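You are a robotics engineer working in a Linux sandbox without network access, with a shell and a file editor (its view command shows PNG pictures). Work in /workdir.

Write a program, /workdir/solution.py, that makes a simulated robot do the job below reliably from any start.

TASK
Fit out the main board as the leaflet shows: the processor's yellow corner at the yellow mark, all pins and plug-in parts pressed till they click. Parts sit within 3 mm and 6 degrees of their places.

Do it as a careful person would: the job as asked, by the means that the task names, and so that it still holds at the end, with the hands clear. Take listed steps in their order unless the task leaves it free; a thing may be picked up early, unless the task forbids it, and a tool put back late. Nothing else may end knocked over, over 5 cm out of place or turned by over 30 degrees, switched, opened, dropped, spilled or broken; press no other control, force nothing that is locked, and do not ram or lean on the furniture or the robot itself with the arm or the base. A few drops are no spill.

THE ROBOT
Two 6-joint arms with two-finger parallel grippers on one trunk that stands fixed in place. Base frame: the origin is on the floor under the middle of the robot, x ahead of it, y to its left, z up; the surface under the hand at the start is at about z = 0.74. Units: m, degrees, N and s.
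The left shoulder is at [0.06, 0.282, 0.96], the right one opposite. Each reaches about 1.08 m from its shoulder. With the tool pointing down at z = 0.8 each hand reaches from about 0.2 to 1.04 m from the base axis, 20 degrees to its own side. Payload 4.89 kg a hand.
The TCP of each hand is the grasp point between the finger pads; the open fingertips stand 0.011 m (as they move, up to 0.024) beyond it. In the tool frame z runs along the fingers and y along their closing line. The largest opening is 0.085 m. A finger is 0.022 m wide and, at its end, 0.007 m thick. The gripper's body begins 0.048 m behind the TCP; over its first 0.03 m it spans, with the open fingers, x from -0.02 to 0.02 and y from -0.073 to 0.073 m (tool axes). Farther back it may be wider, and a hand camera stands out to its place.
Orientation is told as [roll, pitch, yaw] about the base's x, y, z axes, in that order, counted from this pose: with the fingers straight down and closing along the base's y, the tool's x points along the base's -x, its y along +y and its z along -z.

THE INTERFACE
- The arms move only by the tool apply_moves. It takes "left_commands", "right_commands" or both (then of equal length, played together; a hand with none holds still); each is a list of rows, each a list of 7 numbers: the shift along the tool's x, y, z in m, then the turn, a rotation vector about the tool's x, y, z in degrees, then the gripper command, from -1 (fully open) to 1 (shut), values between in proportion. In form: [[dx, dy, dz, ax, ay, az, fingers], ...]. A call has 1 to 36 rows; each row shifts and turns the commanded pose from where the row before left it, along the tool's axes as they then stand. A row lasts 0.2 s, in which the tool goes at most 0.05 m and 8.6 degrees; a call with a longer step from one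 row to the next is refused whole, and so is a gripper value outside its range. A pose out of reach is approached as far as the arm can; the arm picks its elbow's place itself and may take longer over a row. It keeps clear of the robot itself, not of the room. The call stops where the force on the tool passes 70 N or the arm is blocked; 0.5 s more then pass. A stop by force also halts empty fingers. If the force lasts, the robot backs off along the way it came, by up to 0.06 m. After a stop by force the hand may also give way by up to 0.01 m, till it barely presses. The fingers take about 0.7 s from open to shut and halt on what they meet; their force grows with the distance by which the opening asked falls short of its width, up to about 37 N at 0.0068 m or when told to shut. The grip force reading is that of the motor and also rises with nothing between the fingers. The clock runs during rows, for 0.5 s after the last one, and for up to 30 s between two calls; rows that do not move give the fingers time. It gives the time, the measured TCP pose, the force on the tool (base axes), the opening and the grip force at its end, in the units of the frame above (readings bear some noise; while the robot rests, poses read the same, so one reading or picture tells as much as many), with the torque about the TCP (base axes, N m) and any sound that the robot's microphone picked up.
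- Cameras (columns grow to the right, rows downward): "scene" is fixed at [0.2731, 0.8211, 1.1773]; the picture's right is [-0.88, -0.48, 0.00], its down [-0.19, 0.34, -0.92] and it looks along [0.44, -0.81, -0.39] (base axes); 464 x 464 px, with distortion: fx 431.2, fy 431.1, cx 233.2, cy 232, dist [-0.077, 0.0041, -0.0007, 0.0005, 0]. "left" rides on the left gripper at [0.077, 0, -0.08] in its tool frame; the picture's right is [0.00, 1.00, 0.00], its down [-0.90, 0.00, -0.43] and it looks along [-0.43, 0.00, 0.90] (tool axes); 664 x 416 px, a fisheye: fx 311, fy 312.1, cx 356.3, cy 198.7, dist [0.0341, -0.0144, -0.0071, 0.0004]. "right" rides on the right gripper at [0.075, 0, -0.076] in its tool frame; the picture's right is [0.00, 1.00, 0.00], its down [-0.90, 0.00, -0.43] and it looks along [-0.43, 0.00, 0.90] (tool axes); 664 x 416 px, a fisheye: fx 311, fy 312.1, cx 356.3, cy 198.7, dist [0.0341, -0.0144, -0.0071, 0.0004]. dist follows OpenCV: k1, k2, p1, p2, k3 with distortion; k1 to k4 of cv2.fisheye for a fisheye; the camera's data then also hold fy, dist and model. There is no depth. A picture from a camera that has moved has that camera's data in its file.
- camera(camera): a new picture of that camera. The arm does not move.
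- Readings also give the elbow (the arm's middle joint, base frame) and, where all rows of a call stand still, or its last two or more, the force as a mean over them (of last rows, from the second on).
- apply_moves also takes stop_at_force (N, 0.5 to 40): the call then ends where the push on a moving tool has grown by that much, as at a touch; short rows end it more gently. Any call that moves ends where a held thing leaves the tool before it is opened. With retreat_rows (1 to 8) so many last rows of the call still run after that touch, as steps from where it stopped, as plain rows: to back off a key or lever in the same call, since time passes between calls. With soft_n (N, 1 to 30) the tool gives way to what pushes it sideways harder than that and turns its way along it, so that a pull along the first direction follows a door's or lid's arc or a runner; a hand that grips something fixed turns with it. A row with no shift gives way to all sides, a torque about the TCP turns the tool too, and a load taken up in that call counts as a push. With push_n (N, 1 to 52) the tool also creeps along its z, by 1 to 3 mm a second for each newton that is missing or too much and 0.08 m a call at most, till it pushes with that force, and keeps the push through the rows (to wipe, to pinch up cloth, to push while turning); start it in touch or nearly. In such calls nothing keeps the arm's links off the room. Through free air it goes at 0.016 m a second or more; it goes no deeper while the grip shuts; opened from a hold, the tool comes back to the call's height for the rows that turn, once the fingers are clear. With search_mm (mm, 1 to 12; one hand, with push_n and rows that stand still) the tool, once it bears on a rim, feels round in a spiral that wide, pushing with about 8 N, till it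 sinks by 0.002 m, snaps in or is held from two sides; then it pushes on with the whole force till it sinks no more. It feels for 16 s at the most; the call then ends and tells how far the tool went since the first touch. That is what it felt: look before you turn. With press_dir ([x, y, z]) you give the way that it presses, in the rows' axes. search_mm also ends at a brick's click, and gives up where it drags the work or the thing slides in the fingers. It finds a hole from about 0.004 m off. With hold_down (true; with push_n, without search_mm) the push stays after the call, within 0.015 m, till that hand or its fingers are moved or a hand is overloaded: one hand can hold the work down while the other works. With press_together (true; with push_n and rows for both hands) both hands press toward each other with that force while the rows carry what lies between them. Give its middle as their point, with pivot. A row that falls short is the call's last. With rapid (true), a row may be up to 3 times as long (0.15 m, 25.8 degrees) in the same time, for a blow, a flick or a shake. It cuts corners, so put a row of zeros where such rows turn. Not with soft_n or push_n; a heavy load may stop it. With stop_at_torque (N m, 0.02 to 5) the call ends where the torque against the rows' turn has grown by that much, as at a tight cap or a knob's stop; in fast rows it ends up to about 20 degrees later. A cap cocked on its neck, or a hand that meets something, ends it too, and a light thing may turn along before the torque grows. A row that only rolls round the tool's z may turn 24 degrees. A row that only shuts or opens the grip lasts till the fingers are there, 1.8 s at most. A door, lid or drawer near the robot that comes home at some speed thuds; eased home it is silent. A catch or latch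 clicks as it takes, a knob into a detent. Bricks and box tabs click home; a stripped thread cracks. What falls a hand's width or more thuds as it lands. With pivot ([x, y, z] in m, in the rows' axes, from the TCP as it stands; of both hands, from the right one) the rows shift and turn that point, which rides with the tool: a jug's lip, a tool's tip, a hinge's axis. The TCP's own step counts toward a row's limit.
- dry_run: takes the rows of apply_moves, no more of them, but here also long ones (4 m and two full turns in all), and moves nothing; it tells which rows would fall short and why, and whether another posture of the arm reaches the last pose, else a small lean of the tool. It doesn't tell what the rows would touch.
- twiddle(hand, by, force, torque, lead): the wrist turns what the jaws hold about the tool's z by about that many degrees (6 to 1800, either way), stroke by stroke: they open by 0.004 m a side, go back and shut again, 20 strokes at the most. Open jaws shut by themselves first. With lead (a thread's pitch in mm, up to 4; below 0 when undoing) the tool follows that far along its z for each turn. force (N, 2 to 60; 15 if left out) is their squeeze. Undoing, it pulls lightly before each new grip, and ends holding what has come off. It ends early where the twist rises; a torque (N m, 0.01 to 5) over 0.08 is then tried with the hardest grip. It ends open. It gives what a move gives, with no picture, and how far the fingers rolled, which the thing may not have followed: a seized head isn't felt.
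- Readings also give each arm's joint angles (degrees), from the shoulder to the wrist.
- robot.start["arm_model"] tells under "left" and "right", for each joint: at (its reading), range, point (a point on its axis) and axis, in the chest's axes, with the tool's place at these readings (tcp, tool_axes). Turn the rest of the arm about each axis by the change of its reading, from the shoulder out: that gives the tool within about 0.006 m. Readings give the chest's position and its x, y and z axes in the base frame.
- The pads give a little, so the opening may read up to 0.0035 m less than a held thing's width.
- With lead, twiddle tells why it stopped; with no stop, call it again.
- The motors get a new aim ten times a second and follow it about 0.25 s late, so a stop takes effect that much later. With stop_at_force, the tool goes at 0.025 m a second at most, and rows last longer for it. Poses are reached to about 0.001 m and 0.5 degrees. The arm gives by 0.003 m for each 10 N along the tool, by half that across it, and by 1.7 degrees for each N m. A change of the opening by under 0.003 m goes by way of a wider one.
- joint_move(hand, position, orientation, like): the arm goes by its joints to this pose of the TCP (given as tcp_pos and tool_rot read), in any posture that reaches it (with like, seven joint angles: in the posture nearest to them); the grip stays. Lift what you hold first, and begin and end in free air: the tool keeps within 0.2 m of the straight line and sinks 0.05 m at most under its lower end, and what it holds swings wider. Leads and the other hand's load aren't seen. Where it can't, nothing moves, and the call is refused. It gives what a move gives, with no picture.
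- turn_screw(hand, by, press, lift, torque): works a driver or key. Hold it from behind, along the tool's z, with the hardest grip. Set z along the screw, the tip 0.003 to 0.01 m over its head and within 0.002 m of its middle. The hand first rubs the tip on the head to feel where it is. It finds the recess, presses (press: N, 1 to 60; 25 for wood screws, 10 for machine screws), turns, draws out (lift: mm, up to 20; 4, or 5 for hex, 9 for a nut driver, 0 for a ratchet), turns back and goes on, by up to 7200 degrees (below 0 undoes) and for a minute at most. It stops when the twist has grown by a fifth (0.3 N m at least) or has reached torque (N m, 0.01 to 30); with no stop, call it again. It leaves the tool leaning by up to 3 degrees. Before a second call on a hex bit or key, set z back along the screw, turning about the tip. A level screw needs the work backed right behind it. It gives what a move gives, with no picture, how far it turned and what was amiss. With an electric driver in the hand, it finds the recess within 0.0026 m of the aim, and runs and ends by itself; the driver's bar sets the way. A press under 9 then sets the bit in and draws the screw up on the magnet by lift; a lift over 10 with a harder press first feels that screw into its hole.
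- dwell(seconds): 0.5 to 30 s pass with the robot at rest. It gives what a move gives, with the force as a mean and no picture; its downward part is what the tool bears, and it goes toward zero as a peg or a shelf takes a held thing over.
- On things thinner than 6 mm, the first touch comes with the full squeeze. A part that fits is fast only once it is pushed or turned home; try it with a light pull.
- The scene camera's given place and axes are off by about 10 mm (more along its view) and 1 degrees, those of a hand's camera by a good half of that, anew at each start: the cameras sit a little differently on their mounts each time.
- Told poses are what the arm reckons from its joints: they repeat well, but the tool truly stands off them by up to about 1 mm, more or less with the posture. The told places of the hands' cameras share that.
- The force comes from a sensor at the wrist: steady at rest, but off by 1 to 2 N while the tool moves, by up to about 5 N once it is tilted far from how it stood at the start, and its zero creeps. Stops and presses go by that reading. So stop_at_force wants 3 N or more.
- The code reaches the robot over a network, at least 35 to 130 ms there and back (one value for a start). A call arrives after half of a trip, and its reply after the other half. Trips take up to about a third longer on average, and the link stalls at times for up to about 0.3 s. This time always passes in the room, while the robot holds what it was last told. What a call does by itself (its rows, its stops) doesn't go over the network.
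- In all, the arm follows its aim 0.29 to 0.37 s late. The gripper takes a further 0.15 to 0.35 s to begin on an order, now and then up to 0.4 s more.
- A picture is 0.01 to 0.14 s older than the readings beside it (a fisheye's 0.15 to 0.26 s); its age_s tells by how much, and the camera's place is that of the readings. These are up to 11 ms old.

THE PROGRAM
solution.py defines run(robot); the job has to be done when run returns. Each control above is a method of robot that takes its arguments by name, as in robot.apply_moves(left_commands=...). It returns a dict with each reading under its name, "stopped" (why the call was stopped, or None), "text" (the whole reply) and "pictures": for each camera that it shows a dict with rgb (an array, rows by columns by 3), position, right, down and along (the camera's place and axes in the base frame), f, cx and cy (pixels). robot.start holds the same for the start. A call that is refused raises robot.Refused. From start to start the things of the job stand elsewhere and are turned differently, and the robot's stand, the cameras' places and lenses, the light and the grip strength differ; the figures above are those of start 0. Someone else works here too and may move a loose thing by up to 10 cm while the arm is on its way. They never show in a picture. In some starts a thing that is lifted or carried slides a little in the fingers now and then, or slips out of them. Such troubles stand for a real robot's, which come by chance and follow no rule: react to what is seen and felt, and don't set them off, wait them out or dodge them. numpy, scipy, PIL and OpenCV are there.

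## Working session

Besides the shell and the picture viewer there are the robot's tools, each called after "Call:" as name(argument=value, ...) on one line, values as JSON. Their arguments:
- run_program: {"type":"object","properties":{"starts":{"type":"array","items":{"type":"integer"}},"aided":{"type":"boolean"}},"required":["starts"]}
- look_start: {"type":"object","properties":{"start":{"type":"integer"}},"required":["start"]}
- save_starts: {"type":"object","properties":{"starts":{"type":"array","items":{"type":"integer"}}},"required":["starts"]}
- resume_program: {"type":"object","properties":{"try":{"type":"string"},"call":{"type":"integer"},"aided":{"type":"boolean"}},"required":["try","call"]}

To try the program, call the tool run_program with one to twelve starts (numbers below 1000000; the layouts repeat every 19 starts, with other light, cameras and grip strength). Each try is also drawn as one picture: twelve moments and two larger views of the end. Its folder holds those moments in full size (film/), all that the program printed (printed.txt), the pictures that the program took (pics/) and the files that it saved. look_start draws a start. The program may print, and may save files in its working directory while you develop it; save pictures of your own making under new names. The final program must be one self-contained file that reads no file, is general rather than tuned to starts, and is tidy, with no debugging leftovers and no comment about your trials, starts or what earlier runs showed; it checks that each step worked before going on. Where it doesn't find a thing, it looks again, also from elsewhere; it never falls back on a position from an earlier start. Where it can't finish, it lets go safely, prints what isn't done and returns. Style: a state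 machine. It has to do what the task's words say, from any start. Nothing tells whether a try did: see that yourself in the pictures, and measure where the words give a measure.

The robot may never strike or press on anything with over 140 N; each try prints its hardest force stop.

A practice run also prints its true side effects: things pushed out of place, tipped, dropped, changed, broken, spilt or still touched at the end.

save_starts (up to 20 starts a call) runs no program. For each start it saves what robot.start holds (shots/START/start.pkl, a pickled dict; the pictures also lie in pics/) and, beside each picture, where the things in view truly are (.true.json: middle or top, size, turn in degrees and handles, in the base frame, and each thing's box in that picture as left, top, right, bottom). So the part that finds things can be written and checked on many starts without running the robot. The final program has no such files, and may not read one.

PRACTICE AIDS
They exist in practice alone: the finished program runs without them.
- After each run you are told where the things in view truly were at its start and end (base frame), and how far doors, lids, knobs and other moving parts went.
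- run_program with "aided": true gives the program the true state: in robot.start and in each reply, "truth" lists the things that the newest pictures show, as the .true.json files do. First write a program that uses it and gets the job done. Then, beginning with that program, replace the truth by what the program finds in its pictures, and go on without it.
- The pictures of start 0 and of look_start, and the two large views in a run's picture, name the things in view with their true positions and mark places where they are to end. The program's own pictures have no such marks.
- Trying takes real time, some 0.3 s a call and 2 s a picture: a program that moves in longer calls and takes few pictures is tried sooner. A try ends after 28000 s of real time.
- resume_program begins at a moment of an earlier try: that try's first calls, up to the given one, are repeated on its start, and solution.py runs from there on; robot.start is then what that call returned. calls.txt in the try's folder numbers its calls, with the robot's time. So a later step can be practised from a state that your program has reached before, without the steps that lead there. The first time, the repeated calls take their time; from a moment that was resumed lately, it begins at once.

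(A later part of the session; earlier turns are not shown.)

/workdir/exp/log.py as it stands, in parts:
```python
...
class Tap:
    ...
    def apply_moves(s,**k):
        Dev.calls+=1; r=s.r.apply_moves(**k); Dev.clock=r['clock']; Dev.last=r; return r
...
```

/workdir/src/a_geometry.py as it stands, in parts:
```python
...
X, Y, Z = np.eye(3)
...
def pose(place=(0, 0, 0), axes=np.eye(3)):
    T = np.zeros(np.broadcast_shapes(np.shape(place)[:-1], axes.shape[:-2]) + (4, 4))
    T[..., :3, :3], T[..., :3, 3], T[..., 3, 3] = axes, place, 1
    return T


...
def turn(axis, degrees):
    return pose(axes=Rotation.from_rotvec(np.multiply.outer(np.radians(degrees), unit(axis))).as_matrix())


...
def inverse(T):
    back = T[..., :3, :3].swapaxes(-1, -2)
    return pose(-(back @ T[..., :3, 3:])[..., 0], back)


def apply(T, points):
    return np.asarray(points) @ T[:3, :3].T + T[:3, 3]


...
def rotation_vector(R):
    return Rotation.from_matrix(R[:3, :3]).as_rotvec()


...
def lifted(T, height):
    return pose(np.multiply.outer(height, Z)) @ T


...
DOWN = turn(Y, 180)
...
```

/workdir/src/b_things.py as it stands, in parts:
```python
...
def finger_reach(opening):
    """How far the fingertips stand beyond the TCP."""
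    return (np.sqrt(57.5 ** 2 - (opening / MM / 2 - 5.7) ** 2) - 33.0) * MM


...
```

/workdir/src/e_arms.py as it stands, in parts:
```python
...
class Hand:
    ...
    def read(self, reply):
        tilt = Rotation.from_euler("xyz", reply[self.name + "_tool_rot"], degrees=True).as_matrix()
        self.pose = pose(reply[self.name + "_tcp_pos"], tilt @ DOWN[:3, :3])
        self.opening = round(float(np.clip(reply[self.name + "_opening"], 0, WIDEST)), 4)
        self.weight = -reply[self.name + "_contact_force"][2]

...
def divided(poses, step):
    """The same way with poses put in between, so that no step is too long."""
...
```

```bash
cd /workdir; cat > exp/roll.py <<'EOF'
def run(robot):
    S={}
    def rd(r):
        S['T']=pose(r['left_tcp_pos'],Rotation.from_euler('xyz',r['left_tool_rot'],degrees=True).as_matrix()@DOWN[:3,:3]); S['r']=r
    def go(way,op,rest=1,step=0.004,**o):
        way=divided([S['T'],*way],step); st=[inverse(A)@B for A,B in zip(way,way[1:])]+[np.eye(4)]*rest
        f=float(np.clip(1-2*op/WIDEST,-1,1))
        rows=[[*map(float,T[:3,3]),*map(float,np.degrees(rotation_vector(T))),f] for T in st][:36]
        r=robot.apply_moves(left_commands=rows,**o); rd(r)
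        h=re.findall(r'heard:.*',r['text']); S['h']=h
        return h
    rd(robot.apply_moves(left_commands=[[0,0,0,0,0,0,1.0]]))
    print(S['T'][:3,3],S['r']['left_opening'],S['r']['left_contact_force'])
    T0=S['T']; base=lifted(T0,0.0045); c=apply(T0,(0,0,finger_reach(0.0032)+0.002))+np.array([0,0,0.0005]); ax=T0[:3,1]
    def at(a): return pose(c)@turn(ax,a)@pose(-c)@base
    def show(tag): print(tag,'centre',np.round((apply(S['T']@inverse(base),c)-c)*1e3,1),'F',S['r']['left_contact_force'],'op',S['r']['left_opening'],S['r']['stopped'],S['h'])
    go([],0.012,3); go([base],0.012)
    for k in range(9):
        go([at(a) for a in np.linspace(8 if k else 0,-22,5)],0.012,2,0.01); go([],0,3); show('closed %d'%k)
        for a0 in (-22,0):
            d=[float(x) for x in -Z@S['T'][:3,:3]]
            go([at(a) for a in np.linspace(a0+2,a0+22,11)],0,1,push_n=15,press_dir=d); show('  rolled')
            if S['h']: return
        go([],0.012,3)
EOF
cat dev/build.py; python3 dev/build.py exp/roll.py; grep -n "def turn" -A8 src/a_geometry.py | head -30; sed -n 525,529p runs/025_start70/calls.txt | cut -c1-200
```

```text
import glob,sys
# python3 dev/build.py            -> final program from src/
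# python3 dev/build.py exp/x.py   -> src (without z_) + experiment
fs=sorted(glob.glob('/workdir/src/[a-z]_*.py'))
if len(sys.argv)>1: fs=fs+sys.argv[1:]
open('/workdir/solution.py','w').write(''.join(open(f).read() for f in fs))
compile(open('/workdir/solution.py').read(),'solution.py','exec'); print(len(open('/workdir/solution.py').readlines()),'lines')
2744 lines
44:def turn(axis, degrees):
45-    return pose(axes=Rotation.from_rotvec(np.multiply.outer(np.radians(degrees), unit(axis))).as_matrix())
46-
47-
48-def frame(place, z, y):
49-    """The pose with this z axis whose y axis is as near to y as can be."""
50-    x, z = np.broadcast_arrays(unit(np.cross(y, z)), unit(z))
51-    return pose(place, np.stack([x, np.cross(z, x), z], -1))
52-
525 1136.0 s apply_moves
526 1138.8 s apply_moves
527 1140.9 s apply_moves
528 1142.7 s apply_moves
529 1145.2 s apply_moves
```

Call:
resume_program(try="025_start70", call=527)

```text
start 70: the program ran to its end; ended at 1263 s after 48 calls; force stops 0; side effects: wj board is still touched; picture: runs/026_start70/film.png
truly, at the start (base frame, m): main board middle [0.535, 0.026, 0.759], turned -90.0 degrees; processor middle [0.647, -0.136, 0.759], turned 0.0 degrees; finned cooler middle [0.376, -0.197, 0.757], turned -30.0 degrees; push pin middle [0.629, -0.193, 0.751], turned 122.0 degrees; push pin middle [0.593, -0.223, 0.751], turned 82.0 degrees; push pin middle [0.621, -0.254, 0.751], turned -73.0 degrees; push pin middle [0.725, -0.297, 0.746], turned 112.0 degrees; memory card middle [0.485, -0.188, 0.761], turned -90.0 degrees; memory card middle [0.52, -0.188, 0.761], turned -90.0 degrees; sound card middle [0.711, 0.069, 0.741], turned -80.0 degrees; network card middle [0.675, 0.253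, 0.746], turned 179.0 degrees; square heat sink middle [0.723, 0.394, 0.75], turned 17.0 degrees; narrow heat sink middle [0.43, 0.293, 0.754], turned 111.0 degrees; disk module middle [0.51, 0.303, 0.766], turned -91.0 degrees; security module middle [0.509, 0.253, 0.76], turned -91.0 degrees; boot stick middle [0.508, 0.203, 0.766], turned -91.0 degrees
truly, at the end (base frame, m): main board middle [0.535, 0.026, 0.759], turned -90.0 degrees; processor middle [0.555, -0.01, 0.767], turned -91.0 degrees; finned cooler middle [0.555, -0.01, 0.786], turned -1.0 degrees; push pin middle [0.518, 0.027, 0.783], turned 105.0 degrees; push pin middle [0.593, 0.027, 0.783], turned 8.0 degrees; push pin middle [0.592, -0.048, 0.782], turned -38.0 degrees; push pin middle [0.517, -0.047, 0.783], turned -83.0 degrees; memory card middle [0.485, -0.188, 0.761], turned -90.0 degrees; memory card middle [0.52, -0.188, 0.761], turned -90.0 degrees; sound card middle [0.711, 0.069, 0.741], turned -80.0 degrees; network card middle [0.675, 0.253, 0.746], turned 179.0 degrees; square heat sink middle [0.518, 0.082, 0.771], turned -1.0 degrees; narrow heat sink middle [0.556, -0.075, 0.772], turned -90.0 degrees; disk module middle [0.51, 0.303, 0.766], turned -91.0 degrees; security module middle [0.509, 0.253, 0.76], turned -91.0 degrees; boot stick middle [0.508, 0.203, 0.766], turned -91.0 degrees
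[0.5161 0.1233 0.7962] 0.0032 [-2.1, 0.4, 14.6]
closed 0 centre [-0.2 -0.3  0.1] F [0.9, 0.1, 0.0] op 0.0032 None []
  rolled centre [ 0.9 -0.2 -1.1] F [-1.7, 1.2, 17.8] op 0.0032 None []
  rolled centre [ 0.6  0.4 -0.8] F [-0.6, 1.3, 15.2] op 0.0032 None []
closed 1 centre [-0.7  0.  -7.7] F [1.4, 0.7, 0.9] op 0.008 None []
  rolled centre [ -0.6   2.9 -11. ] F [-4.9, 8.2, 20.4] op 0.008 None []
  rolled centre [ -0.5   3.7 -12. ] F [-7.7, 19.0, 25.2] op 0.008 None []
closed 2 centre [-0.6 -3.7 -9. ] F [-2.8, 1.0, 0.0] op 0.008 None []
  rolled centre [ -0.4  -0.4 -11.7] F [-7.9, 0.7, 17.6] op 0.008 None []
  rolled centre [ -0.5   2.7 -12.2] F [-11.9, 7.4, 23.3] op 0.008 None []
closed 3 centre [-0.3 -0.5 -8. ] F [-6.2, 1.6, 1.6] op 0.008 None []
  rolled centre [ -0.3   1.6 -11.3] F [-11.4, 9.5, 18.5] op 0.008 None []
  rolled centre [  0.4   3.1 -11.9] F [-12.3, 16.7, 25.0] op 0.008 None []
closed 4 centre [ 0.4 -2.9 -8.6] F [-4.0, 1.0, 0.1] op 0.008 None []
  rolled centre [  0.5   0.1 -11.5] F [-8.8, 2.7, 17.7] op 0.008 None []
  rolled centre [  0.6   3.  -12.2] F [-7.1, 10.3, 22.7] op 0.008 None []
closed 5 centre [ 0.4 -1.4 -8.5] F [0.4, 0.7, -0.4] op 0.008 None []
  rolled centre [  0.5   1.4 -11.4] F [-3.6, 4.4, 19.3] op 0.008 None []
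  rolled centre [  0.3   3.2 -12. ] F [-4.5, 14.7, 25.9] op 0.008 None []
closed 6 centre [ 0.2 -2.3 -8.5] F [4.0, 0.2, 0.2] op 0.008 None []
  rolled centre [  0.1   0.8 -11.5] F [1.2, 2.9, 16.0] op 0.008 None []
  rolled centre [  0.1   3.1 -11.9] F [-1.6, 11.5, 22.4] op 0.008 None []
closed 7 centre [-0.2 -2.  -8.5] F [2.2, 1.7, 0.3] op 0.008 None []
  rolled centre [ -0.2   0.9 -11.3] F [-1.7, 3.8, 17.4] op 0.008 None []
  rolled centre [ -0.1   2.9 -12.1] F [-4.4, 13.7, 24.0] op 0.008 None []
closed 8 centre [-0.9 -2.  -8.4] F [-2.3, 1.2, -0.3] op 0.008 None []
  rolled centre [ -0.6   0.9 -11.4] F [-7.4, 4.6, 18.0] op 0.008 None []
  rolled centre [ -0.4   3.2 -11.9] F [-11.8, 13.3, 24.2] op 0.008 None []
```

```bash
cd /workdir; tail -5 runs/026_start70/calls.txt; python3 - <<'EOF'
import re
s=open('exp/roll.py').read()
s=s.replace("""        go([at(a) for a in np.linspace(8 if k else 0,-22,5)],0.012,2,0.01); go([],0,3); show('closed %d'%k)""",
"""        go([at(a) for a in np.linspace(14 if k else 0,-22,6)],0.012,2,0.01); show('back'); go([at(-22)],0.012,2); go([],0,3); show('closed %d'%k)
        if S['r']['left_opening']>0.005: return""").replace("""        go([],0.012,3)
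""","""        go([],0.012,3); show('opened')
""")
open('exp/roll.py','w').write(s)
EOF
python3 dev/build.py exp/roll.py; grep -n "def blend" -A8 src/a_geometry.py
```

```text
571 1252.3 s apply_moves
572 1254.0 s apply_moves
573 1257.5 s apply_moves
574 1261.0 s apply_moves
575 1263.1 s apply_moves
2745 lines
86:def blend(A, B, share):
87-    twist = np.r_[B[:3, 3] - A[:3, 3], rotation_vector(B @ inverse(A))]
88-    return twisted(A, twist * share, A[:3, 3])
89-
90-
91-def lifted(T, height):
92-    return pose(np.multiply.outer(height, Z)) @ T
93-
94-
```

Call:
resume_program(try="025_start70", call=527)

```text
start 70: the program ran to its end; ended at 1215 s after 32 calls; force stops 0; side effects: wj board is still touched; wj cell is still touched; picture: runs/027_start70/film.png
truly, at the start (base frame, m): main board middle [0.535, 0.026, 0.759], turned -90.0 degrees; processor middle [0.647, -0.136, 0.759], turned 0.0 degrees; finned cooler middle [0.376, -0.197, 0.757], turned -30.0 degrees; push pin middle [0.629, -0.193, 0.751], turned 122.0 degrees; push pin middle [0.593, -0.223, 0.751], turned 82.0 degrees; push pin middle [0.621, -0.254, 0.751], turned -73.0 degrees; push pin middle [0.725, -0.297, 0.746], turned 112.0 degrees; memory card middle [0.485, -0.188, 0.761], turned -90.0 degrees; memory card middle [0.52, -0.188, 0.761], turned -90.0 degrees; sound card middle [0.711, 0.069, 0.741], turned -80.0 degrees; network card middle [0.675, 0.253, 0.746], turned 179.0 degrees; square heat sink middle [0.723, 0.394, 0.75], turned 17.0 degrees; narrow heat sink middle [0.43, 0.293, 0.754], turned 111.0 degrees; disk module middle [0.51, 0.303, 0.766], turned -91.0 degrees; security module middle [0.509, 0.253, 0.76], turned -91.0 degrees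; boot stick middle [0.508, 0.203, 0.766], turned -91.0 degrees
truly, at the end (base frame, m): main board middle [0.535, 0.026, 0.759], turned -90.0 degrees; finned cooler middle [0.555, -0.01, 0.786], turned -1.0 degrees; push pin middle [0.518, 0.027, 0.783], turned 105.0 degrees; push pin middle [0.593, 0.027, 0.783], turned 8.0 degrees; memory card middle [0.485, -0.188, 0.761], turned -90.0 degrees; memory card middle [0.52, -0.188, 0.761], turned -90.0 degrees; sound card middle [0.711, 0.069, 0.741], turned -80.0 degrees; network card middle [0.675, 0.253, 0.746], turned 179.0 degrees; square heat sink middle [0.518, 0.082, 0.771], turned -1.0 degrees; disk module middle [0.51, 0.303, 0.766], turned -91.0 degrees; security module middle [0.509, 0.253, 0.76], turned -91.0 degrees; boot stick middle [0.508, 0.203, 0.766], turned -91.0 degrees; start button block middle [0.483, 0.086, 0.773], turned -91.0 degrees; beeper middle [0.593, 0.051, 0.772], turned -95.0 degrees; coin cell middle [0.516, 0.124, 0.77], turned 91.0 degrees; card holder middle [0.561, 0.253, 0.747], turned -91.0 degrees
[0.5161 0.1233 0.7962] 0.0032 [-2.1, 0.4, 14.6]
back centre [-0.2 -0.2 -0.7] F [1.0, 0.3, -0.2] op 0.012 None []
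closed 0 centre [-0.4 -0.1  0.5] F [0.9, 0.3, 0.2] op 0.0032 None []
  rolled centre [ 1.3  0.  -1. ] F [-3.9, 2.2, 18.4] op 0.0032 None []
  rolled centre [ 0.6  0.3 -0.6] F [-1.5, 2.2, 16.0] op 0.0032 None []
opened centre [ 0.4  0.1 -0. ] F [-0.4, 1.0, -1.4] op 0.012 None []
back centre [-1.1  0.3 -8.1] F [0.8, 1.3, 0.0] op 0.012 None []
closed 1 centre [-0.1  0.6  0.7] F [1.0, 0.9, -0.2] op 0.0032 None []
  rolled centre [ 1.2  0.7 -0.5] F [-3.6, 5.5, 18.6] op 0.0032 None []
  rolled centre [ 0.2  0.2 -0.4] F [-0.6, 7.0, 18.0] op 0.0032 None []
opened centre [0.5 0.8 0.4] F [0.4, 0.7, -1.6] op 0.012 None []
back centre [-2.  -2.3 -8.1] F [0.9, 0.5, 0.5] op 0.012 None []
closed 2 centre [-0.1  1.  -0.5] F [1.0, 0.6, -0.4] op 0.0032 None []
  rolled centre [ 1.2  1.2 -1. ] F [-2.8, 6.6, 19.9] op 0.0032 None []
  rolled centre [ 0.3  0.6 -0.7] F [-1.3, 8.1, 19.3] op 0.0032 None []
opened centre [-0.1  1.  -0. ] F [0.4, 0.9, -1.8] op 0.012 None []
back centre [-1.1 -2.7 -8.2] F [1.0, 0.9, -0.4] op 0.012 None []
closed 3 centre [0.2 0.3 0. ] F [1.5, 1.2, 0.1] op 0.0032 None []
  rolled centre [ 1.   0.6 -0.9] F [-3.0, 5.1, 21.6] op 0.0032 None []
  rolled centre [ 0.3  0.4 -0.9] F [-1.8, 6.4, 18.0] op 0.0032 None []
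opened centre [0.1 0.8 0.1] F [0.3, 0.6, -1.5] op 0.012 None []
back centre [-0.3 -1.5 -8.5] F [0.7, 0.7, -0.5] op 0.012 None []
closed 4 centre [-0.8 -0.2 -0.2] F [0.3, 1.0, 0.2] op 0.0032 None []
  rolled centre [ 0.7  0.6 -1.5] F [-2.9, 1.1, 18.7] op 0.0032 None []
  rolled centre [ 0.3  1.2 -1.4] F [-4.0, 6.7, 19.1] op 0.0032 None ['heard: snap']
```

```bash
cd /workdir; cat src/f_plans.py | sed -n 1,300p
```

```text
# ---------------------------------------------------------------- ways through the air

def arm_room(hand, tools, relief):
    """How far the arm stays above the things on the bench."""
    centres, radii = hand.arm(tools)
    centres = np.nan_to_num(centres)
    return np.min(centres[..., 2] - 0.8 * radii - relief.height(centres, 30), -1)


def strain(leeway):
    """The cost of a pose near the end of an arm's reach."""
    return np.where(leeway > 3, 3 * np.clip(1 - leeway / 20, 0, 1), np.inf)


def swept(hand, poses):
    """The way through some poses on which each joint turns evenly, in steps of one row."""
    way, joints = [poses[0]], hand.joints(np.array(poses))
    for first, last in zip(joints, joints[1:]):
        fine = hand.posture(np.linspace(first, last, 121))[0]
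        rows = np.maximum(distance_between(fine[1:], fine[:-1]) / ROW_SHIFT, angle_between(fine[1:], fine[:-1]) / ROW_TURN)
        rows = np.r_[0, np.cumsum(rows)]
        shares = np.interp(np.linspace(0, rows[-1], int(rows[-1] * 1.05) + 2), rows, np.linspace(0, 1, 121))
        way += list(hand.posture(first + shares[1:, None] * (last - first))[0])
    return way


def route(hand, goal, relief, other, margin=0.02):
    """A way to goal that rises straight up, keeps clear of all, and comes straight down; or None."""
    points, obstacle = hand.outline(), other.balls(other.pose)
    ends = np.array([hand.pose, goal])
    least_gap = min(margin, gap_between(hand.balls(ends), obstacle).min() - 3 * MM)
    lowest = carried(ends, points)[..., 2].min(1) - TABLE_Z
    needed = np.maximum(0.012 - relief.headroom(ends, points, 8), 0)
    near_by = pose((0.42, 0.15 * hand.side, 1.0)) @ DOWN
    levels = [0, 0.04] * int(np.linalg.norm((ends[0] - ends[1])[:2, 3]) < 0.03) + [0.06, 0.08, 0.11, 0.15, 0.2, 0.28]
    for detour, level in itertools.product(([], [near_by], [hand.home]), levels):
        tops = []
        for end, height in zip(ends, np.maximum(needed, level - lowest)):
            rising = lifted(end, np.linspace(0, height, 12))
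            tops.append(rising[np.cumprod(hand.leeway(rising[1:]) > 0).sum()])
        if np.isnan(hand.joints(np.array(tops))).any():
            return None
        over = np.array(swept(hand, [tops[0], *detour, tops[1]]))
        way = np.array(divided([ends[0], tops[0]], 0.03)[1:] + list(over[1:]) + divided([tops[1], ends[1]], 0.025)[1:])
        between = np.concatenate([over, [blend(A, B, 0.5) for A, B in zip(over, over[1:])]])
        if relief.headroom(between, points, 7).min() > 0.006 and arm_room(hand, over, relief).min() > 0.005 \
                and hand.leeway(over).min() > -20 and gap_between(hand.balls(way), obstacle).min() > least_gap:
            moving = (distance_between(way[1:], way[:-1]) > 1e-5) | (angle_between(way[1:], way[:-1]) > 0.01)
            return list(way[np.r_[distance_between(way[0], hand.pose) > 1e-5, moving]]) or [goal]
    return None


def way_out(hand, tools):
    """Tool poses, followed by the first poses on the hand's way home from them."""
    above = hand.joints(lifted(tools, np.clip(TABLE_Z + 0.14 - tools[..., 2, 3], 0, 1)))
    return np.array([tools, *hand.posture(np.linspace(above, hand.joints(hand.home), 6)[:3])[0]])


def viewpoints(hand, target, distance, elevation, relief, obstacle, near, unlike=(), subject=None, scene=()):
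    """Tool poses from which a hand's camera sees a point, the best first.

    They are near to the tool pose near, and look from other sides than the eyes in unlike do.
    subject holds points and normals that should not be hidden by the scene.
    """
    count = 6000
    azimuth = RANDOM.uniform(0, 2 * np.pi, count)
    rise = np.clip(elevation + RANDOM.normal(size=count) * 14, 18, 90)
    reach, offset = RANDOM.uniform(0.95, 1.35, count), RANDOM.normal(size=(count, 2)).clip(-2, 2)
    outward = np.column_stack([np.cos(azimuth), np.sin(azimuth), np.tan(np.radians(rise - 1e-3))])
    outward = unit(outward)
    rays = hand.lens.rays(hand.lens.centre + (0, -45) + offset * (60, 28))
    tools = frame(target + outward * (distance * reach)[:, None], -outward, RANDOM.normal(size=(count, 3))) \
        @ inverse(hand.lens.mount @ frame(np.zeros(3), rays, Y))
    turning = np.nan_to_num(np.abs(hand.joints(tools) - hand.joints(near)))
    cost = strain(hand.leeway(tools)) + ((rise - elevation) / 16) ** 2 + 4 * reach + 0.25 * dot(offset, offset) \
        + turning.max(1) / 70 + turning.sum(1) / 300
    for eye in unlike:
        towards = unit(eye - target)
        cost += 5 * dot(outward, towards) ** 4 + 6 * np.hypot(*towards[:2]) * np.cos(azimuth - np.radians(heading(towards))) ** 4
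    points, free = hand.outline(), []
    for some in np.array_split(np.argsort(cost), 30):
        some = some[np.isfinite(cost[some])]
        if len(free) < 40 and len(some):
            some = some[(relief.headroom(tools[some], points, 8) > 0.02) & (arm_room(hand, tools[some], relief) > 0.02)]
            free += list(some[gap_between(hand.balls(way_out(hand, tools[some])), obstacle).min(0) > 0.022])
    order = np.array(free[:40], int)
    for index in order if subject else []:
        cost[index] += 8 * hidden_share((tools[index] @ hand.lens.mount)[:3, 3], *subject, scene)
    return tools[order[np.argsort(cost[order])]]


def hidden_share(eye, points, normals, scene):
    facing = np.maximum(dot(unit(eye - points), normals), 0) + 1e-6
    hidden = trace(scene, eye, unit(points - eye))[0] < np.linalg.norm(points - eye, axis=1) - MM
    return np.average(hidden, weights=facing)


# ---------------------------------------------------------------- ways to hold a part

# depth counts from the part's top to the fingertips, and cover from the middle of the contact to them.
GRIP = np.dtype([("tool", float, (4, 4))] + [(name, float) for name in "width depth cover risk lever gap shortfall cost".split()])
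TIP_DEPTHS = np.array([3, 4.5, 6.2, 8, 10.3, 12.5, 16, 19.5, 23, 27, 32]) * MM
HALF_STRIP = 12.6 * MM
# From tight to roomy: the gap between an open finger and the part, the margin round it in cells, and the cost.
ROOMS = [(1.6 * MM, 0, 8.0), (2.5 * MM, 1, 4.0), (4 * MM, 2, 1.5), (6.5 * MM, 3, 0.0)]
STEEPEST = 58
HAND_OVER_COST = 6.0


def pinches(shape, axes, faces):
    """The grips with the fingers along these axes; faces holds (x, z, least y, greatest y) across the shape."""
    x, y, z = apply(inverse(axes), shape.cloud).T
    step = max(3 * MM, shape.radius / 11)
    fine = np.arange(x.min() - 9 * MM, x.max() + 9 * MM, 0.5 * MM)
    growth = np.diff([np.ptp(y[np.abs(x - offset) < HALF_STRIP]) for offset in fine])
    beside_steps = np.r_[fine[:-1][growth > 3.5 * MM], fine[1:][growth < -3.5 * MM]]
    for offset in np.r_[np.arange(np.ceil((x.min() - 6 * MM) / step), (x.max() + 6 * MM) / step) * step, beside_steps]:
        strip = np.abs(x - offset) < HALF_STRIP
        top = z[np.abs(x - offset) < 21 * MM].min()
        tips = z[strip].min() + TIP_DEPTHS
        tips = tips[(tips < top + 34 * MM) & (tips < z[strip].max() + 4 * MM)]
        between = z[strip] < tips[:, None] + 1.2 * MM
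        lows, highs = np.where(between, y[strip], 1).min(1), np.where(between, y[strip], -1).max(1)
        under = faces[np.abs(faces[:, 0] - offset) < 9.8 * MM]
        for tip, low, high in zip(tips, lows, highs):
            touch = under[(under[:, 1] < tip - 1.2 * MM) & (under[:, 2] < low + 0.35 * MM) & (under[:, 3] > high - 0.35 * MM), :2]
            if len(touch) > 3 and 2 * EMPTY < high - low < WIDEST - 6 * MM:
                centre, spread = touch.mean(0), np.sqrt(touch.var(0).sum())
                if spread > 0.8 * MM and tip - centre[1] < 18 * MM:
                    risk = (8 * MM + 0.25 * np.linalg.norm(centre)) / spread + 3 * (high - low < MM) \
                        + abs(centre[0] - offset) / 0.008 + max(0, tip - centre[1] - 9 * MM) / 0.004
                    middle = apply(axes, (centre[0], (low + high) / 2, centre[1]))
                    tool = axes @ pose((offset, (low + high) / 2, tip - finger_reach(high - low)))
                    yield tool, high - low, tip - top, tip - centre[1], risk, np.hypot(*middle[:2]), 0, 0, 0


def rolled(grips, side):
    """The grips with the hand leaning over, so that one finger reaches deeper than the other."""
    tips = pose(np.outer(side * grips["width"] / 2, Y) + np.outer(finger_reach(grips["width"]), Z))
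    grips = grips.copy()
    grips["tool"] = grips["tool"] @ tips @ turn(X, -10 * side) @ inverse(tips)
    grips["risk"] += 3
    return grips


@functools.lru_cache(maxsize=2)
def grips_of(kind):
    """All the ways in which the fingers can hold a part; tool is the tool's pose in the part's frame."""
    shape, rows, far = kind.shape, [], 100.0
    span = np.arange(-shape.radius, shape.radius, max(0.7 * MM, shape.radius / 45))
    grid = np.stack(np.meshgrid(span, [0.0], span), -1).reshape(-1, 3)
    for closing in kind.closings:
        base = frame(shape.middle, Z if abs(closing[2]) < 0.5 else X, closing)
        low, high = [side * (far - shape.cast(apply(base, side * far * Y), unit(grid - side * far * Y) @ base[:3, :3].T)[0])
                     for side in (-1, 1)]
        hit = np.isfinite(low) & np.isfinite(high)
        for R in turn(Y, np.arange(0, 360, 15)):
            rows += pinches(shape, base @ R, np.column_stack([(grid[hit] @ R[:3, :3])[:, ::2], low[hit], high[hit]]))
    grips = np.array(rows, GRIP)
    by_edges = grips[(grips["width"] > 0.04) & (np.abs(grips["tool"][:, 0, 2]) > 0.9) & kind.card]
    grips = np.concatenate([grips, rolled(by_edges, 1), rolled(by_edges, -1)])
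    turned = grips.copy()
    turned["tool"] = grips["tool"] @ turn(Z, 180)
    return np.concatenate([grips, turned])


def with_twins(kind, grips):
    """The grips once for each twin of the part."""
    twins = np.tile(grips, (len(kind.twins), 1))
    twins["tool"] = kind.twins[:, None] @ grips["tool"]
    return twins


def hand_room(tools, opening, relief, margin, sparse=1):
    """How far a gripper stays above the things on the bench."""
    fingers, body = [points[::sparse] for points in hand_points(round(opening / MM))]
    return np.minimum(relief.headroom(tools, fingers, margin), relief.headroom(tools, body, margin + 2) - 4 * MM)


def rated(hand, grips, T, relief, allowance=0.0):
    """The grips with their cost and gap for a part at T, and by how much, up to allowance, the hand has to stay higher."""
    grips = grips.copy()
    flat = grips.reshape(-1)
    tools = T @ flat["tool"]
    tilt, slope = np.degrees(np.arccos(np.clip(-tools[:, 2, 2], -1, 1))), np.abs(tools[:, 2, 1])
    cost = (tilt / 28) ** 2 + 20 * slope ** 2 + np.maximum(-hand.side * tools[:, 1, 3], 0) / 0.1
    alive = np.nonzero((tilt < STEEPEST) & (slope < 0.45))[0]
    clear = backed(tools[alive], flat["depth"][alive] + 0.012)
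    cost[alive] += strain(np.minimum(hand.leeway(tools[alive]), hand.leeway(lifted(clear, 0.03))))
    alive = alive[np.isfinite(cost[alive]) & (arm_room(hand, tools[alive], relief) > 0.01)]
    flat["cost"] = np.inf
    for gap, margin, price in ROOMS:
        room = np.full(len(flat), -np.inf)
        for width in np.unique(np.round(flat["width"][alive], 3)):
            group = alive[np.round(flat["width"][alive], 3) == width]
            room[group] = np.inf if width + 2 * gap < WIDEST + MM else -np.inf
            for spread, share, sparse in ((1, 0, 12), (1, 0, 1), (0, 0, 3), (1, 0.6, 3), (1, 1.3, 3)):
                group = group[room[group] > 0.5 * MM - allowance]
                poses, opening = backed(tools[group], flat["depth"][group] * share), min(width + 2 * gap * spread, WIDEST)
                room[group] = np.minimum(room[group], hand_room(poses, opening, relief, margin, sparse))
        alive = alive[room[alive] > 0.5 * MM - allowance]
        shortfall = np.maximum(0.5 * MM - room[alive], 0)
        total = cost[alive] + price + np.clip(1 - room[alive] / (3 * MM), 0, 1) + (shortfall > 0) + shortfall / (2 * MM)
        better = total < flat["cost"][alive]
        for field, values in (("cost", total), ("shortfall", shortfall), ("gap", 0 * total + gap)):
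            flat[field][alive[better]] = values[better]
    return grips


def shallowness(cover):
    """The cost of a grip whose fingertips reach only so far past the middle of the contact."""
    return (6.5 * MM / (np.maximum(cover, 0) + 0.5 * MM)) ** 2


def pickings(hand, kind, T, relief):
    """The grips by which a hand can take a part that lies at T; one row for each twin."""
    grips = rated(hand, with_twins(kind, grips_of(kind)), T, relief, 1.5 * MM)
    grips["cost"] += grips["risk"] + shallowness(grips["cover"] - grips["shortfall"])
    return grips


def seatings(hand, kind, grips, seat, relief):
    """For each grip, the twin of it by which a hand can best bring a part to its seat."""
    twins = rated(hand, with_twins(kind, grips), seat, relief, kind.allowance)
    tools = seat @ twins["tool"]
    twins["cost"] += (twins["risk"] + shallowness(twins["cover"])) / 2 + twins["lever"] / (5 * MM) \
        + 1.5 * np.maximum(-tools[..., 2, 0], 0)
    if not kind.push:
        twins["cost"] += np.linalg.norm(twins["tool"][..., :2, 3], axis=-1) / MM + 100 * (1 + tools[..., 2, 2])
    return twins[twins["cost"].argmin(0), np.arange(len(grips))]


def pressing(kind):
    """The ways to set the closed fingertips on top of a part; they stay off a button."""
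    size = np.ptp(kind.shape.corners, axis=0)
    along, opening = X if size[0] >= size[1] else Y, kind.button + 3 * MM if kind.button else 0.0
    x, y, z = apply(inverse(frame(np.zeros(3), Z, along)), kind.shape.cloud).T
    top = z[(np.abs(x) < 8 * MM) & (np.abs(np.abs(y) - opening / 2 - 3 * MM) < 3.2 * MM)].max()
    return np.array([(frame((top + finger_reach(opening)) * Z, -Z, side * along), opening, 0.01, 0.01, 0, 0, 0, 0, 0)
                     for side in (-1, 1)], GRIP)


def putting_down(hand, kind, grip, rested, relief):
    """The pose in which a held part can be put down, and the rated grip.

    A free spot is best, with the part lying as it did before; the last resort is the place where it rested.
    """
    spots = np.mgrid[0.34:0.85:0.02, -0.42:0.43:0.02, TABLE_Z:1].reshape(3, -1).T
    crowded = 8 * np.linalg.norm(spots[:, :2] - (0.5, 0.15 * hand.side), axis=1)
    for beyond, price in ((0.005, 30), (0.025, 3), (0.05, 1.5)):
        crowded += price * (relief.height(spots, int((kind.shape.radius + beyond) / relief.CELL)) > TABLE_Z + MM)
    rests = np.concatenate([rested[None]] + [(group[:, None] @ kind.twins).reshape(-1, 4, 4) for group in kind.rests])
    poses, costs = [rested[None]], [[20.0]]
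    for _ in range(4):
        spot, turned = spots[crowded.argmin()], (YAWS[::4, None] @ rests).reshape(-1, 4, 4)
        turned[:, :3, 3] = spot - turned[:, :3, :3] @ kind.shape.middle
        poses.append(lifted(turned, TABLE_Z - carried(turned, kind.shape.tips)[..., 2].min(-1)))
        costs.append(crowded.min() + 4 * (np.arange(len(turned)) % len(rests) > 0) + 4 * kind.odd(turned))
        crowded[np.linalg.norm(spots - spot, axis=1) < 0.1] = np.inf
    poses = np.concatenate(poses)
    grips = np.full(len(poses), grip)
    grips["tool"] = poses @ grip["tool"]
    grips = rated(hand, grips, np.eye(4), relief, 0.012)
    costs = np.concatenate(costs) + grips["cost"] + angle_between(grips["tool"], hand.pose) / 60
    if not np.isfinite(costs.min()):
        raise Setback(f"the {kind.name} cannot be put down as it is held")
    return poses[costs.argmin()], grips[costs.argmin()]


def tips_behind(middle, way, own, relief):
    """The tool poses that set the closed fingertips down just behind a part, whose relief is own."""
    for yaw in turn(Z, heading(way) + np.arange(0, 360, 90)):
        tools = pose(middle - np.outer(np.arange(0.008, 0.09, 2 * MM), way)) @ yaw @ DOWN
        tools = lifted(tools, 1.5 * MM - hand_room(tools, 0, relief, 1))
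        clear = hand_room(tools, 0, own, 1) > 0
        bearing = hand_room(pose(8 * MM * way) @ tools, 0, own, 0) < -2.5 * MM
        yield from tools[clear & bearing][:1]


def nudging(hand, kind, T, relief):
    """How the closed fingertips can push or drag a part to where it is easier to take: (tool, shift), or None."""
    own, middle = Relief([(kind.shape, T)]), apply(T, kind.shape.middle)
    spots = np.vstack([middle, RANDOM.choice(apply(T, kind.shape.cloud), 11) * 0.7 + middle * 0.3])
    on_top = np.array([pose(spot) @ yaw @ DOWN for spot in spots for yaw in YAWS[::6]])
    on_top = lifted(on_top, -hand_room(on_top, 0, own, 0) - 2.5 * MM)
    strokes, sunk = [], min(relief.headroom(T[None], kind.shape.cloud, -1)[0], 0)
    for way in YAWS[RANDOM.integers(5)::5, :3, 0]:
        tools = np.array([*on_top, *tips_behind(middle, way, own, relief)])
        dragging = np.arange(len(tools)) < len(on_top)
        awkward = dragging * (4 + np.linalg.norm(tools[:, :2, 3] - middle[:2], axis=1) / 0.01) \
            + strain(hand.leeway(lifted(tools, 0.04))) + angle_between(tools, hand.pose) / 120
        free = []
        for length in np.arange(0, 0.04, 3 * MM):
            move = pose(way * length)
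            blocked = hand_room(move @ tools, 0, relief, 1) < 0.5 * MM - 2.5 * MM * dragging
            awkward[blocked | (hand.leeway(move @ tools) < 3)] = np.inf
            if np.isinf(awkward).all() or relief.headroom((move @ T)[None], kind.shape.cloud, -1)[0] < sunk - 2 * MM:
                break
```

```bash
cd /workdir; cat src/g_bench.py
```

```text
# ---------------------------------------------------------------- the bench as it is known

class Thing:
    """Something with a pose; it may ride on a base, which is another thing or a hand."""

    def __init__(self, shape, T, kind=None):
        self.shape, self.kind = shape, kind
        self.put(T)

    def put(self, T, base=None):
        self.base, self.local = base, inverse(base.pose) @ T if base else T

    @property
    def pose(self):
        return self.base.pose @ self.local if self.base else self.local

    @property
    def middle(self):
        return apply(self.pose, self.shape.middle)


def levelled(T, height, about):
    """T set level at a height, so that the point about stays where it is as seen from above."""
    level = pose(height * Z) @ turn(Z, heading(T[:3, 0]))
    level[:2, 3] = (about - apply(level @ inverse(T), about))[:2]
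    return level


def misplacement(kind, T, seat):
    """How far a part at T is beside its seat and above it at the worst corner of its foot, and its tilt in degrees."""
    off = inverse(seat) @ T
    foot = kind.shape.corners[kind.shape.corners[:, 2] < MM]
    moves = apply(off, foot) - foot
    return np.hypot(moves[:, 0], moves[:, 1]).max(), moves[:, 2].max(), np.degrees(np.arccos(min(off[2, 2], 1)))


class Bench:
    """What is known to stand on the bench, and how pictures bring it up to date."""

    def __init__(self, mat):
        self.room = Thing(ROOM, mat)
        self.leaflets = [Thing(LEAFLET, mat @ shift(115, y)) for y in (-80, 80)]
        self.board, self.trays, self.parts = None, [None, None], []
        self.fitted, self.doubted = {}, {kind: [] for kind in PARTS.values()}

    def scene(self, *without):
        things = [self.room, *self.leaflets, self.board, *self.trays, *self.parts]
        return [(thing.shape, thing.pose) for thing in things
                if thing and thing not in without and not isinstance(thing.base, Hand)]

    def relief(self, *without):
        return Relief(self.scene(*without))

    def seat(self, step):
        return self.board.pose @ shift(*step[1])

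    def loose(self, kind):
        return [part for part in self.parts
                if part.kind is kind and part not in self.fitted.values() and not isinstance(part.base, Hand)]

    def holders(self, kind):
        """Each (tray, pose) in which a part of this kind is kept."""
        return [(tray, tray.pose @ shift(*place) @ turn(Z, yaw)) for tray, holders in zip(self.trays, HOLDERS) if tray
                for name, place, yaw in holders if name == kind.name]

    def set_loose(self, part, T):
        """Notes where a loose part is; one that stands in its holder rides on the tray."""
        trays = [tray for tray, holder in self.holders(part.kind) if distance_between(T, holder) < 4 * MM and T[2, 2] > 0.985]
        part.put(T, *trays[:1])

    def add(self, kind, T):
        self.parts.append(Thing(kind.shape, T, kind))
        self.set_loose(self.parts[-1], T)
        return self.parts[-1]

    def find_room(self, views):
        self.room.put(Fit(MATS, self.room.pose, views, (20, 20, 0.1, 0.05, 0.05, 2), reaches=(25, 10, 4, 2)).pose)
        self.leaflets = [Thing(LEAFLET, find_leaflet(sorted(views, key=lambda view: -view.eye[0])[:4], self.room.pose))]

    def find_carriers(self, known, shapes, marks, evidence, scene):
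        """Finds the board or the trays, which may be taken for each other, and gives them; None if never seen."""
        known = list(known)
        loads = [[part for part in self.parts if thing and part.base is thing] for thing in known]
        sought = {index: stocked(shape, [(part.shape, part.local) for part in loads[index]] if known[index] else marks[index])
                  for index, shape in enumerate(shapes)}
        for index in (index for index in list(sought) * 3 if index in sought):
            expected = [known[index].pose] if known[index] else []
            found = search(sought[index], evidence, scene, self.room.pose[:2, 3], (0.3, 0.4), expected)
            near = best_placed(evidence, found.pose[:3, 3]) if found else []
            if near:
                rivals = [(best_sighting(kind, [found.pose], near, scene), other) for other, kind in sought.items()]
                found, index = max(rivals, key=lambda rival: rival[0].merit)
                level = levelled(found.pose, TABLE_Z - shapes[index].corners[:, 2].min(), found.pose[:3, 3])
                known[index] = known[index] or Thing(shapes[index], level)
                known[index].put(level)
                del sought[index]
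                scene += [(thing.shape, thing.pose) for thing in (known[index], *loads[index])]
                for one in evidence:
                    one.explain([(thing.shape, thing.pose) for thing in (known[index], *loads[index])
                                 if thing is known[index] or thing in self.fitted.values()])
        return known

    def find_board(self, views):
        """Gives the evidence of the views with the board accounted for."""
        scene = [(thing.shape, thing.pose) for thing in (self.room, *self.leaflets)]
        evidence = [Evidence(view, scene) for view in views]
        self.board, = self.find_carriers([self.board], [BOARD], [[]], evidence, scene)
        if self.board is None:
            raise Setback("the board is not to be seen")
        return evidence

    def take_stock(self, views, wanted):
        """Finds the board, the trays and the wanted loose parts, each named as often as it is wanted."""
        evidence = self.find_board(views)
        before = {kind: self.loose(kind) for kind in PARTS.values()}
        scene = self.scene(*self.trays, *itertools.chain(*before.values()))
        self.trays = self.find_carriers(self.trays, TRAYS, TRAY_MARKS, evidence, scene)
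        self.parts = [part for part in self.parts if part not in before[part.kind]]
        for kind in PARTS.values():
            expected = [part.pose for part in before[kind]] + [T for _, T in self.holders(kind)]
            for _ in range(wanted.count(kind.name)):
                free = [T for T in expected if all(distance_between(T, part.pose) > 5 * MM for part in self.loose(kind))]
                found = search(kind, evidence, self.scene(), self.room.pose[:2, 3] - (0.08, 0), (0.34, 0.52), free,
                               self.doubted[kind])
                if kind.shiny and self.holders(kind) and not self.doubted[kind] and not (found and found.merit > SURE):
                    self.add(kind, self.holders(kind)[0][1])
                elif found:
                    self.add(kind, found.pose)
                    for one in evidence:
                        one.explain([(kind.shape, found.pose)])

    def refit_carriers(self, views, near):
        """Follows the small shifts of the board and the trays near a point."""
        for thing in filter(None, (self.board, *self.trays)):
            if thing.shape.clearance(apply(inverse(thing.pose), near[None]), 0.1)[0] < 0.07:
                fit = Fit(thing.shape, thing.pose, views, (3, 3, 0.5, 0.1, 0.1, 1.5), self.scene(thing), (10, 5, 2), near)
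                if fit.score > FAINT:
                    thing.put(levelled(fit.pose, thing.pose[2, 3], near))

    def sight(self, part, views):
        """Measures a loose part in close views; tells whether it is there."""
        self.refit_carriers(views, part.middle)
        kind, scene = part.kind, self.scene(part)
        evidence = [Evidence(view, scene) for view in views]
        if self.sight_in_holder(part, evidence, scene):
            return True
        best = best_sighting(kind, [part.pose], evidence, scene)
        if best.merit < FAIR + 0.05:
            best = max(filter(None, (best, search(kind, evidence, scene, part.middle[:2], (0.03, 0.03)))),
                       key=lambda s: s.merit)
        if best.plausible and best.lingers:
            self.set_loose(part, best.pose)
            self.sight_in_holder(part, evidence, scene)
            return True
        self.doubted[kind].append(part.middle)
        return False

    def sight_in_holder(self, part, evidence, scene):
        """Sets a part that stands in a holder square with it, since it would jam if it were drawn out askew."""
        if not part.base:
            return False
        kind = part.kind
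        holder = min((T for _, T in self.holders(kind)), key=lambda T: distance_between(T, part.pose))
        kept = [Sighting(kind, T, evidence, scene, (0.6, 0.6, 0.4, 0.1, 0.1, 0.3 if kind.disc else 1))
                for T in (holder, *(holder @ slip for slip in [*kind.slips, *kind.flips]))]
        best = max(kept, key=lambda s: s.merit + 0.04 * (s is kept[0]))
        seen = best.plausible and best.lingers and distance_between(best.pose, holder) < 2 * MM
        trusted = seen or kind.shiny and not self.doubted[kind]
        if trusted:
            part.put(best.pose if seen else holder, part.base)
        return trusted

    def seek(self, kind, views, centre, seat):
        """Looks for a part that is not known yet round a point, or in its seat; gives it or None."""
        self.refit_carriers(views, centre)
        scene = self.scene()
        found = search(kind, [Evidence(view, scene) for view in views], scene, centre[:2], (0.13, 0.13),
                       self.fallen_in(kind, seat, centre), self.doubted[kind])
        return self.add(kind, found.pose) if found and found.merit > FAIR - 0.05 else None

    def fallen_in(self, kind, seat, near):
        """The poses in which a part that was lost near a point could stand in its seat or its holder."""
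        places = [T for T, reach in ((seat, 0.05), *((T, 0.14) for _, T in self.holders(kind)))
                  if np.linalg.norm((T[:3, 3] - near)[:2]) < reach
                  and all(distance_between(T, part.pose) > 5 * MM for part in self.loose(kind))]
        return [lifted(T, height) for T in places for height in (0, 0.6 * kind.entry)]

    def anchor(self, views, about):
        """Moves the board to where the first view shows it, and gives the views corrected so that they agree with it."""
        anchored = []
        for view in views:
            fit = Fit(BOARD, self.board.pose, [view], (3, 3, 1.5, 0.4, 0.4, 0.8), self.scene(self.board), (12, 6, 3, 2), about)
            if fit.score > FAINT:
                if not anchored:
                    self.board.put(levelled(fit.pose, BOARD_Z, about))
                anchored.append(copy.copy(view))
                anchored[-1].tool = self.board.pose @ inverse(fit.pose) @ view.tool
        if not anchored:
            raise Displaced("the board is not where it was")
        return anchored

    def measure_load(self, hand, views, refused=False):
        """Measures how a part sits in the fingers; tells whether it could be made out.

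        A part that its seat has just refused may well be the wrong way round.
        """
        part, scene = hand.load, self.scene()
        pads = hand.pose @ pose((finger_reach(hand.opening) - 6 * MM) * Z)

        def fitted(guess, slack=(3, 1, 3, 2.5, 6, 3), reaches=(7, 4, 2)):
            return Fit(part.shape, guess, views, slack, scene, reaches, pads[:3, 3], pads[:3, :3])

        best = plain = fitted(part.pose, (1.5, 0.7, 1.5) + (part.shape.radius / 0.02,) * 3, (5, 3, 2))
        guesses = [part.pose] + [plain.pose @ slip for slip in part.kind.slips]
        if plain.score < SURE - 0.05:
            slides = [*turn(Y, [-28, -12, 12, 28]), shift(x=-5), shift(x=5), shift(z=-5), shift(z=5), shift(z=10)]
            guesses += [pads @ slide @ inverse(pads) @ part.pose for slide in slides]
        credit = 0.02 if refused else 0.035 + 3 / (plain.seen + 5)
        for guess in guesses:
            if abs((inverse(pads) @ guess @ inverse(part.pose) @ pads)[1, 3]) < 3 * MM:
                best = max(best, fitted(guess), key=lambda fit: fit.score + credit * (fit is plain))
        flipped = [fitted(best.pose @ flip) for flip in part.kind.flips if refused or best.score < 0.35]
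        best = max([best, *flipped], key=lambda fit: fit.lead_over(best) + (fit is best) * (-0.02 if refused else 0.1))
        if best.score > 0.22:
            part.put(best.pose, hand)
        return best.score > 0.22

    def measure_fitted(self, part, seat, views):
        """The best fit of a part on or a little above its seat; one that is only laid down may lie the wrong way round."""
        guesses = [*lifted(seat, np.arange(0, part.kind.inside + MM, 2.5 * MM)),
                   *(seat @ flip for flip in part.kind.flips if not part.kind.push)]
        fits = [Fit(part.shape, guess, views, (1, 1, 1.5, 3.5, 3.5, 2), self.scene(part), (5, 3, 2), seat[:3, 3])
                for guess in guesses]
        return max(fits, key=lambda fit: fit.score + 0.02 * (fit is fits[0]))


# ---------------------------------------------------------------- moving about the bench

def aimed(hand, eye, pitch, yaw=0.0):
    """The tool pose that brings a hand's camera to eye."""
    tool = turn(Z, yaw) @ turn(Y, pitch) @ DOWN
    return pose(eye - apply(tool, hand.lens.mount[:3, 3])) @ tool


class Pilot:
    """Brings the hands where they are needed without touching anything."""

    def __init__(self, rig, bench):
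        self.rig, self.bench = rig, bench

    def reach(self, hand, goal, beside=False, within=0.012):
        """Goes to a pose if there is a way; the other hand makes room unless it has to stay beside."""
        other, relief = self.rig.other(hand), self.bench.relief()
        self.rig.withdraw(hand)
        crowded = not beside and gap_between(hand.balls(goal), other.balls(way_out(other, other.pose))).min() < 0.04
        way = None if crowded else route(hand, goal, relief, other)
        if way is None and not beside and self.send_home(other):
            way = route(hand, goal, relief, other)
        way = way or route(hand, goal, relief, other, 0.004)
        if way is not None:
            self.rig.move(hand, way, rest=2, within=within)
        return way is not None

    def send_home(self, hand):
        """Takes a hand out of the way; if the other one bars its way, that goes first."""
        return any(self.reach(one, one.home, beside=True) and one is hand for one in (hand, self.rig.other(hand), hand))

    def travel(self, hand, goal, beside=False):
        if not self.reach(hand, goal, beside):
            raise Setback(f"the {hand.name} hand has no free way")

    def spread(self, hand, opening):
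        """Sets the fingers of an empty hand, high enough above all things."""
        opening = min(opening, WIDEST)
        if abs(opening - hand.asked) > 0.4 * MM:
            self.rig.withdraw(hand)
            relief = self.bench.relief()
            room = min(hand_room(hand.pose[None], between, relief, 3)[0] for between in np.linspace(hand.opening, opening, 3))
            if room < 3 * MM:
                self.rig.move(hand, [lifted(hand.pose, 6 * MM - room)])
            self.rig.open_to(hand, opening)

    def picture_from(self, hand, tools, beside=False):
        """A picture from the first of these poses that can be reached, or None."""
        relief = self.bench.relief()
        free = (tool for tool in tools if hand.leeway(tool) > 3 and arm_room(hand, tool, relief) > 0.015
                and hand_room(tool[None], hand.opening, relief, 6)[0] > 0.01)
        for tool in itertools.islice(free, 6):
            if self.reach(hand, tool, beside, within=0.06):
                return self.rig.picture(hand)
        return None

    def look(self, hand, target, distance, elevation, unlike=(), part=None, beside=False):
        """A picture of a point, from another side than the views in unlike, with the part in plain sight."""
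        other, scene, subject = self.rig.other(hand), self.bench.scene(part), None
        self.rig.withdraw(hand)
        if beside:
            scene.append((hand_shape(other.opening), other.pose))
        if part:
            points, normals = apply(part.pose, part.kind.skin[0][:600]), part.kind.skin[1][:600] @ part.pose[:3, :3].T
            nearest = np.argsort(np.linalg.norm(points - target, axis=1))[:160:2]
            subject = points[nearest], normals[nearest]
        obstacle = other.balls(other.pose if beside else other.home)
        for farther in (1, 1.3, 1.7):
            tools = viewpoints(hand, target, distance * farther, elevation, self.bench.relief(), obstacle, hand.pose,
                               [view.eye for view in unlike], subject, scene)
            view = self.picture_from(hand, tools, beside)
            if view:
                return view
        raise Setback(f"the {hand.name} camera has no free view")

    def survey(self, jitter):
        """Pictures of the whole work area from above."""
        views, rows = [], (-0.31, -0.18, -0.05, 0.09)
        for hand in self.rig.hands:
            if not hand.load:
                self.spread(hand, WIDEST)
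            for x, y in [(x, 0.09) for x in rows] + [(x, 0.28) for x in rows[::-1]]:
                eye = apply(self.bench.room.pose, (x, y * hand.side, 0.27)) + RANDOM.uniform(-jitter, jitter, 3) * (1, 1, 0)
                inward = X if x < -0.1 else -X
                views.append(self.picture_from(hand, [aimed(hand, eye + inward * k * 0.02, pitch)
                                                      for k in range(6) for pitch in (15, 0)]))
        return [view for view in views if view]

    def board_views(self, hand):
        """Close pictures of the board with the hand turned and opened in different ways."""
        views = []
        for yaw, opening in ((70, WIDEST), (-20, 0.05), (-110, 0.02)):
            self.spread(hand, opening)
            yaws = [hand.side * yaw * share for share in (1, 0.8, 0.6, 0.3)]
            middle = self.bench.board.pose[:3, 3] + 0.18 * Z
            views.append(self.picture_from(hand, [aimed(hand, middle - apply(turn(Z, a), 0.05 * X), 5, a) for a in yaws]))
        return [view for view in views if view]
```

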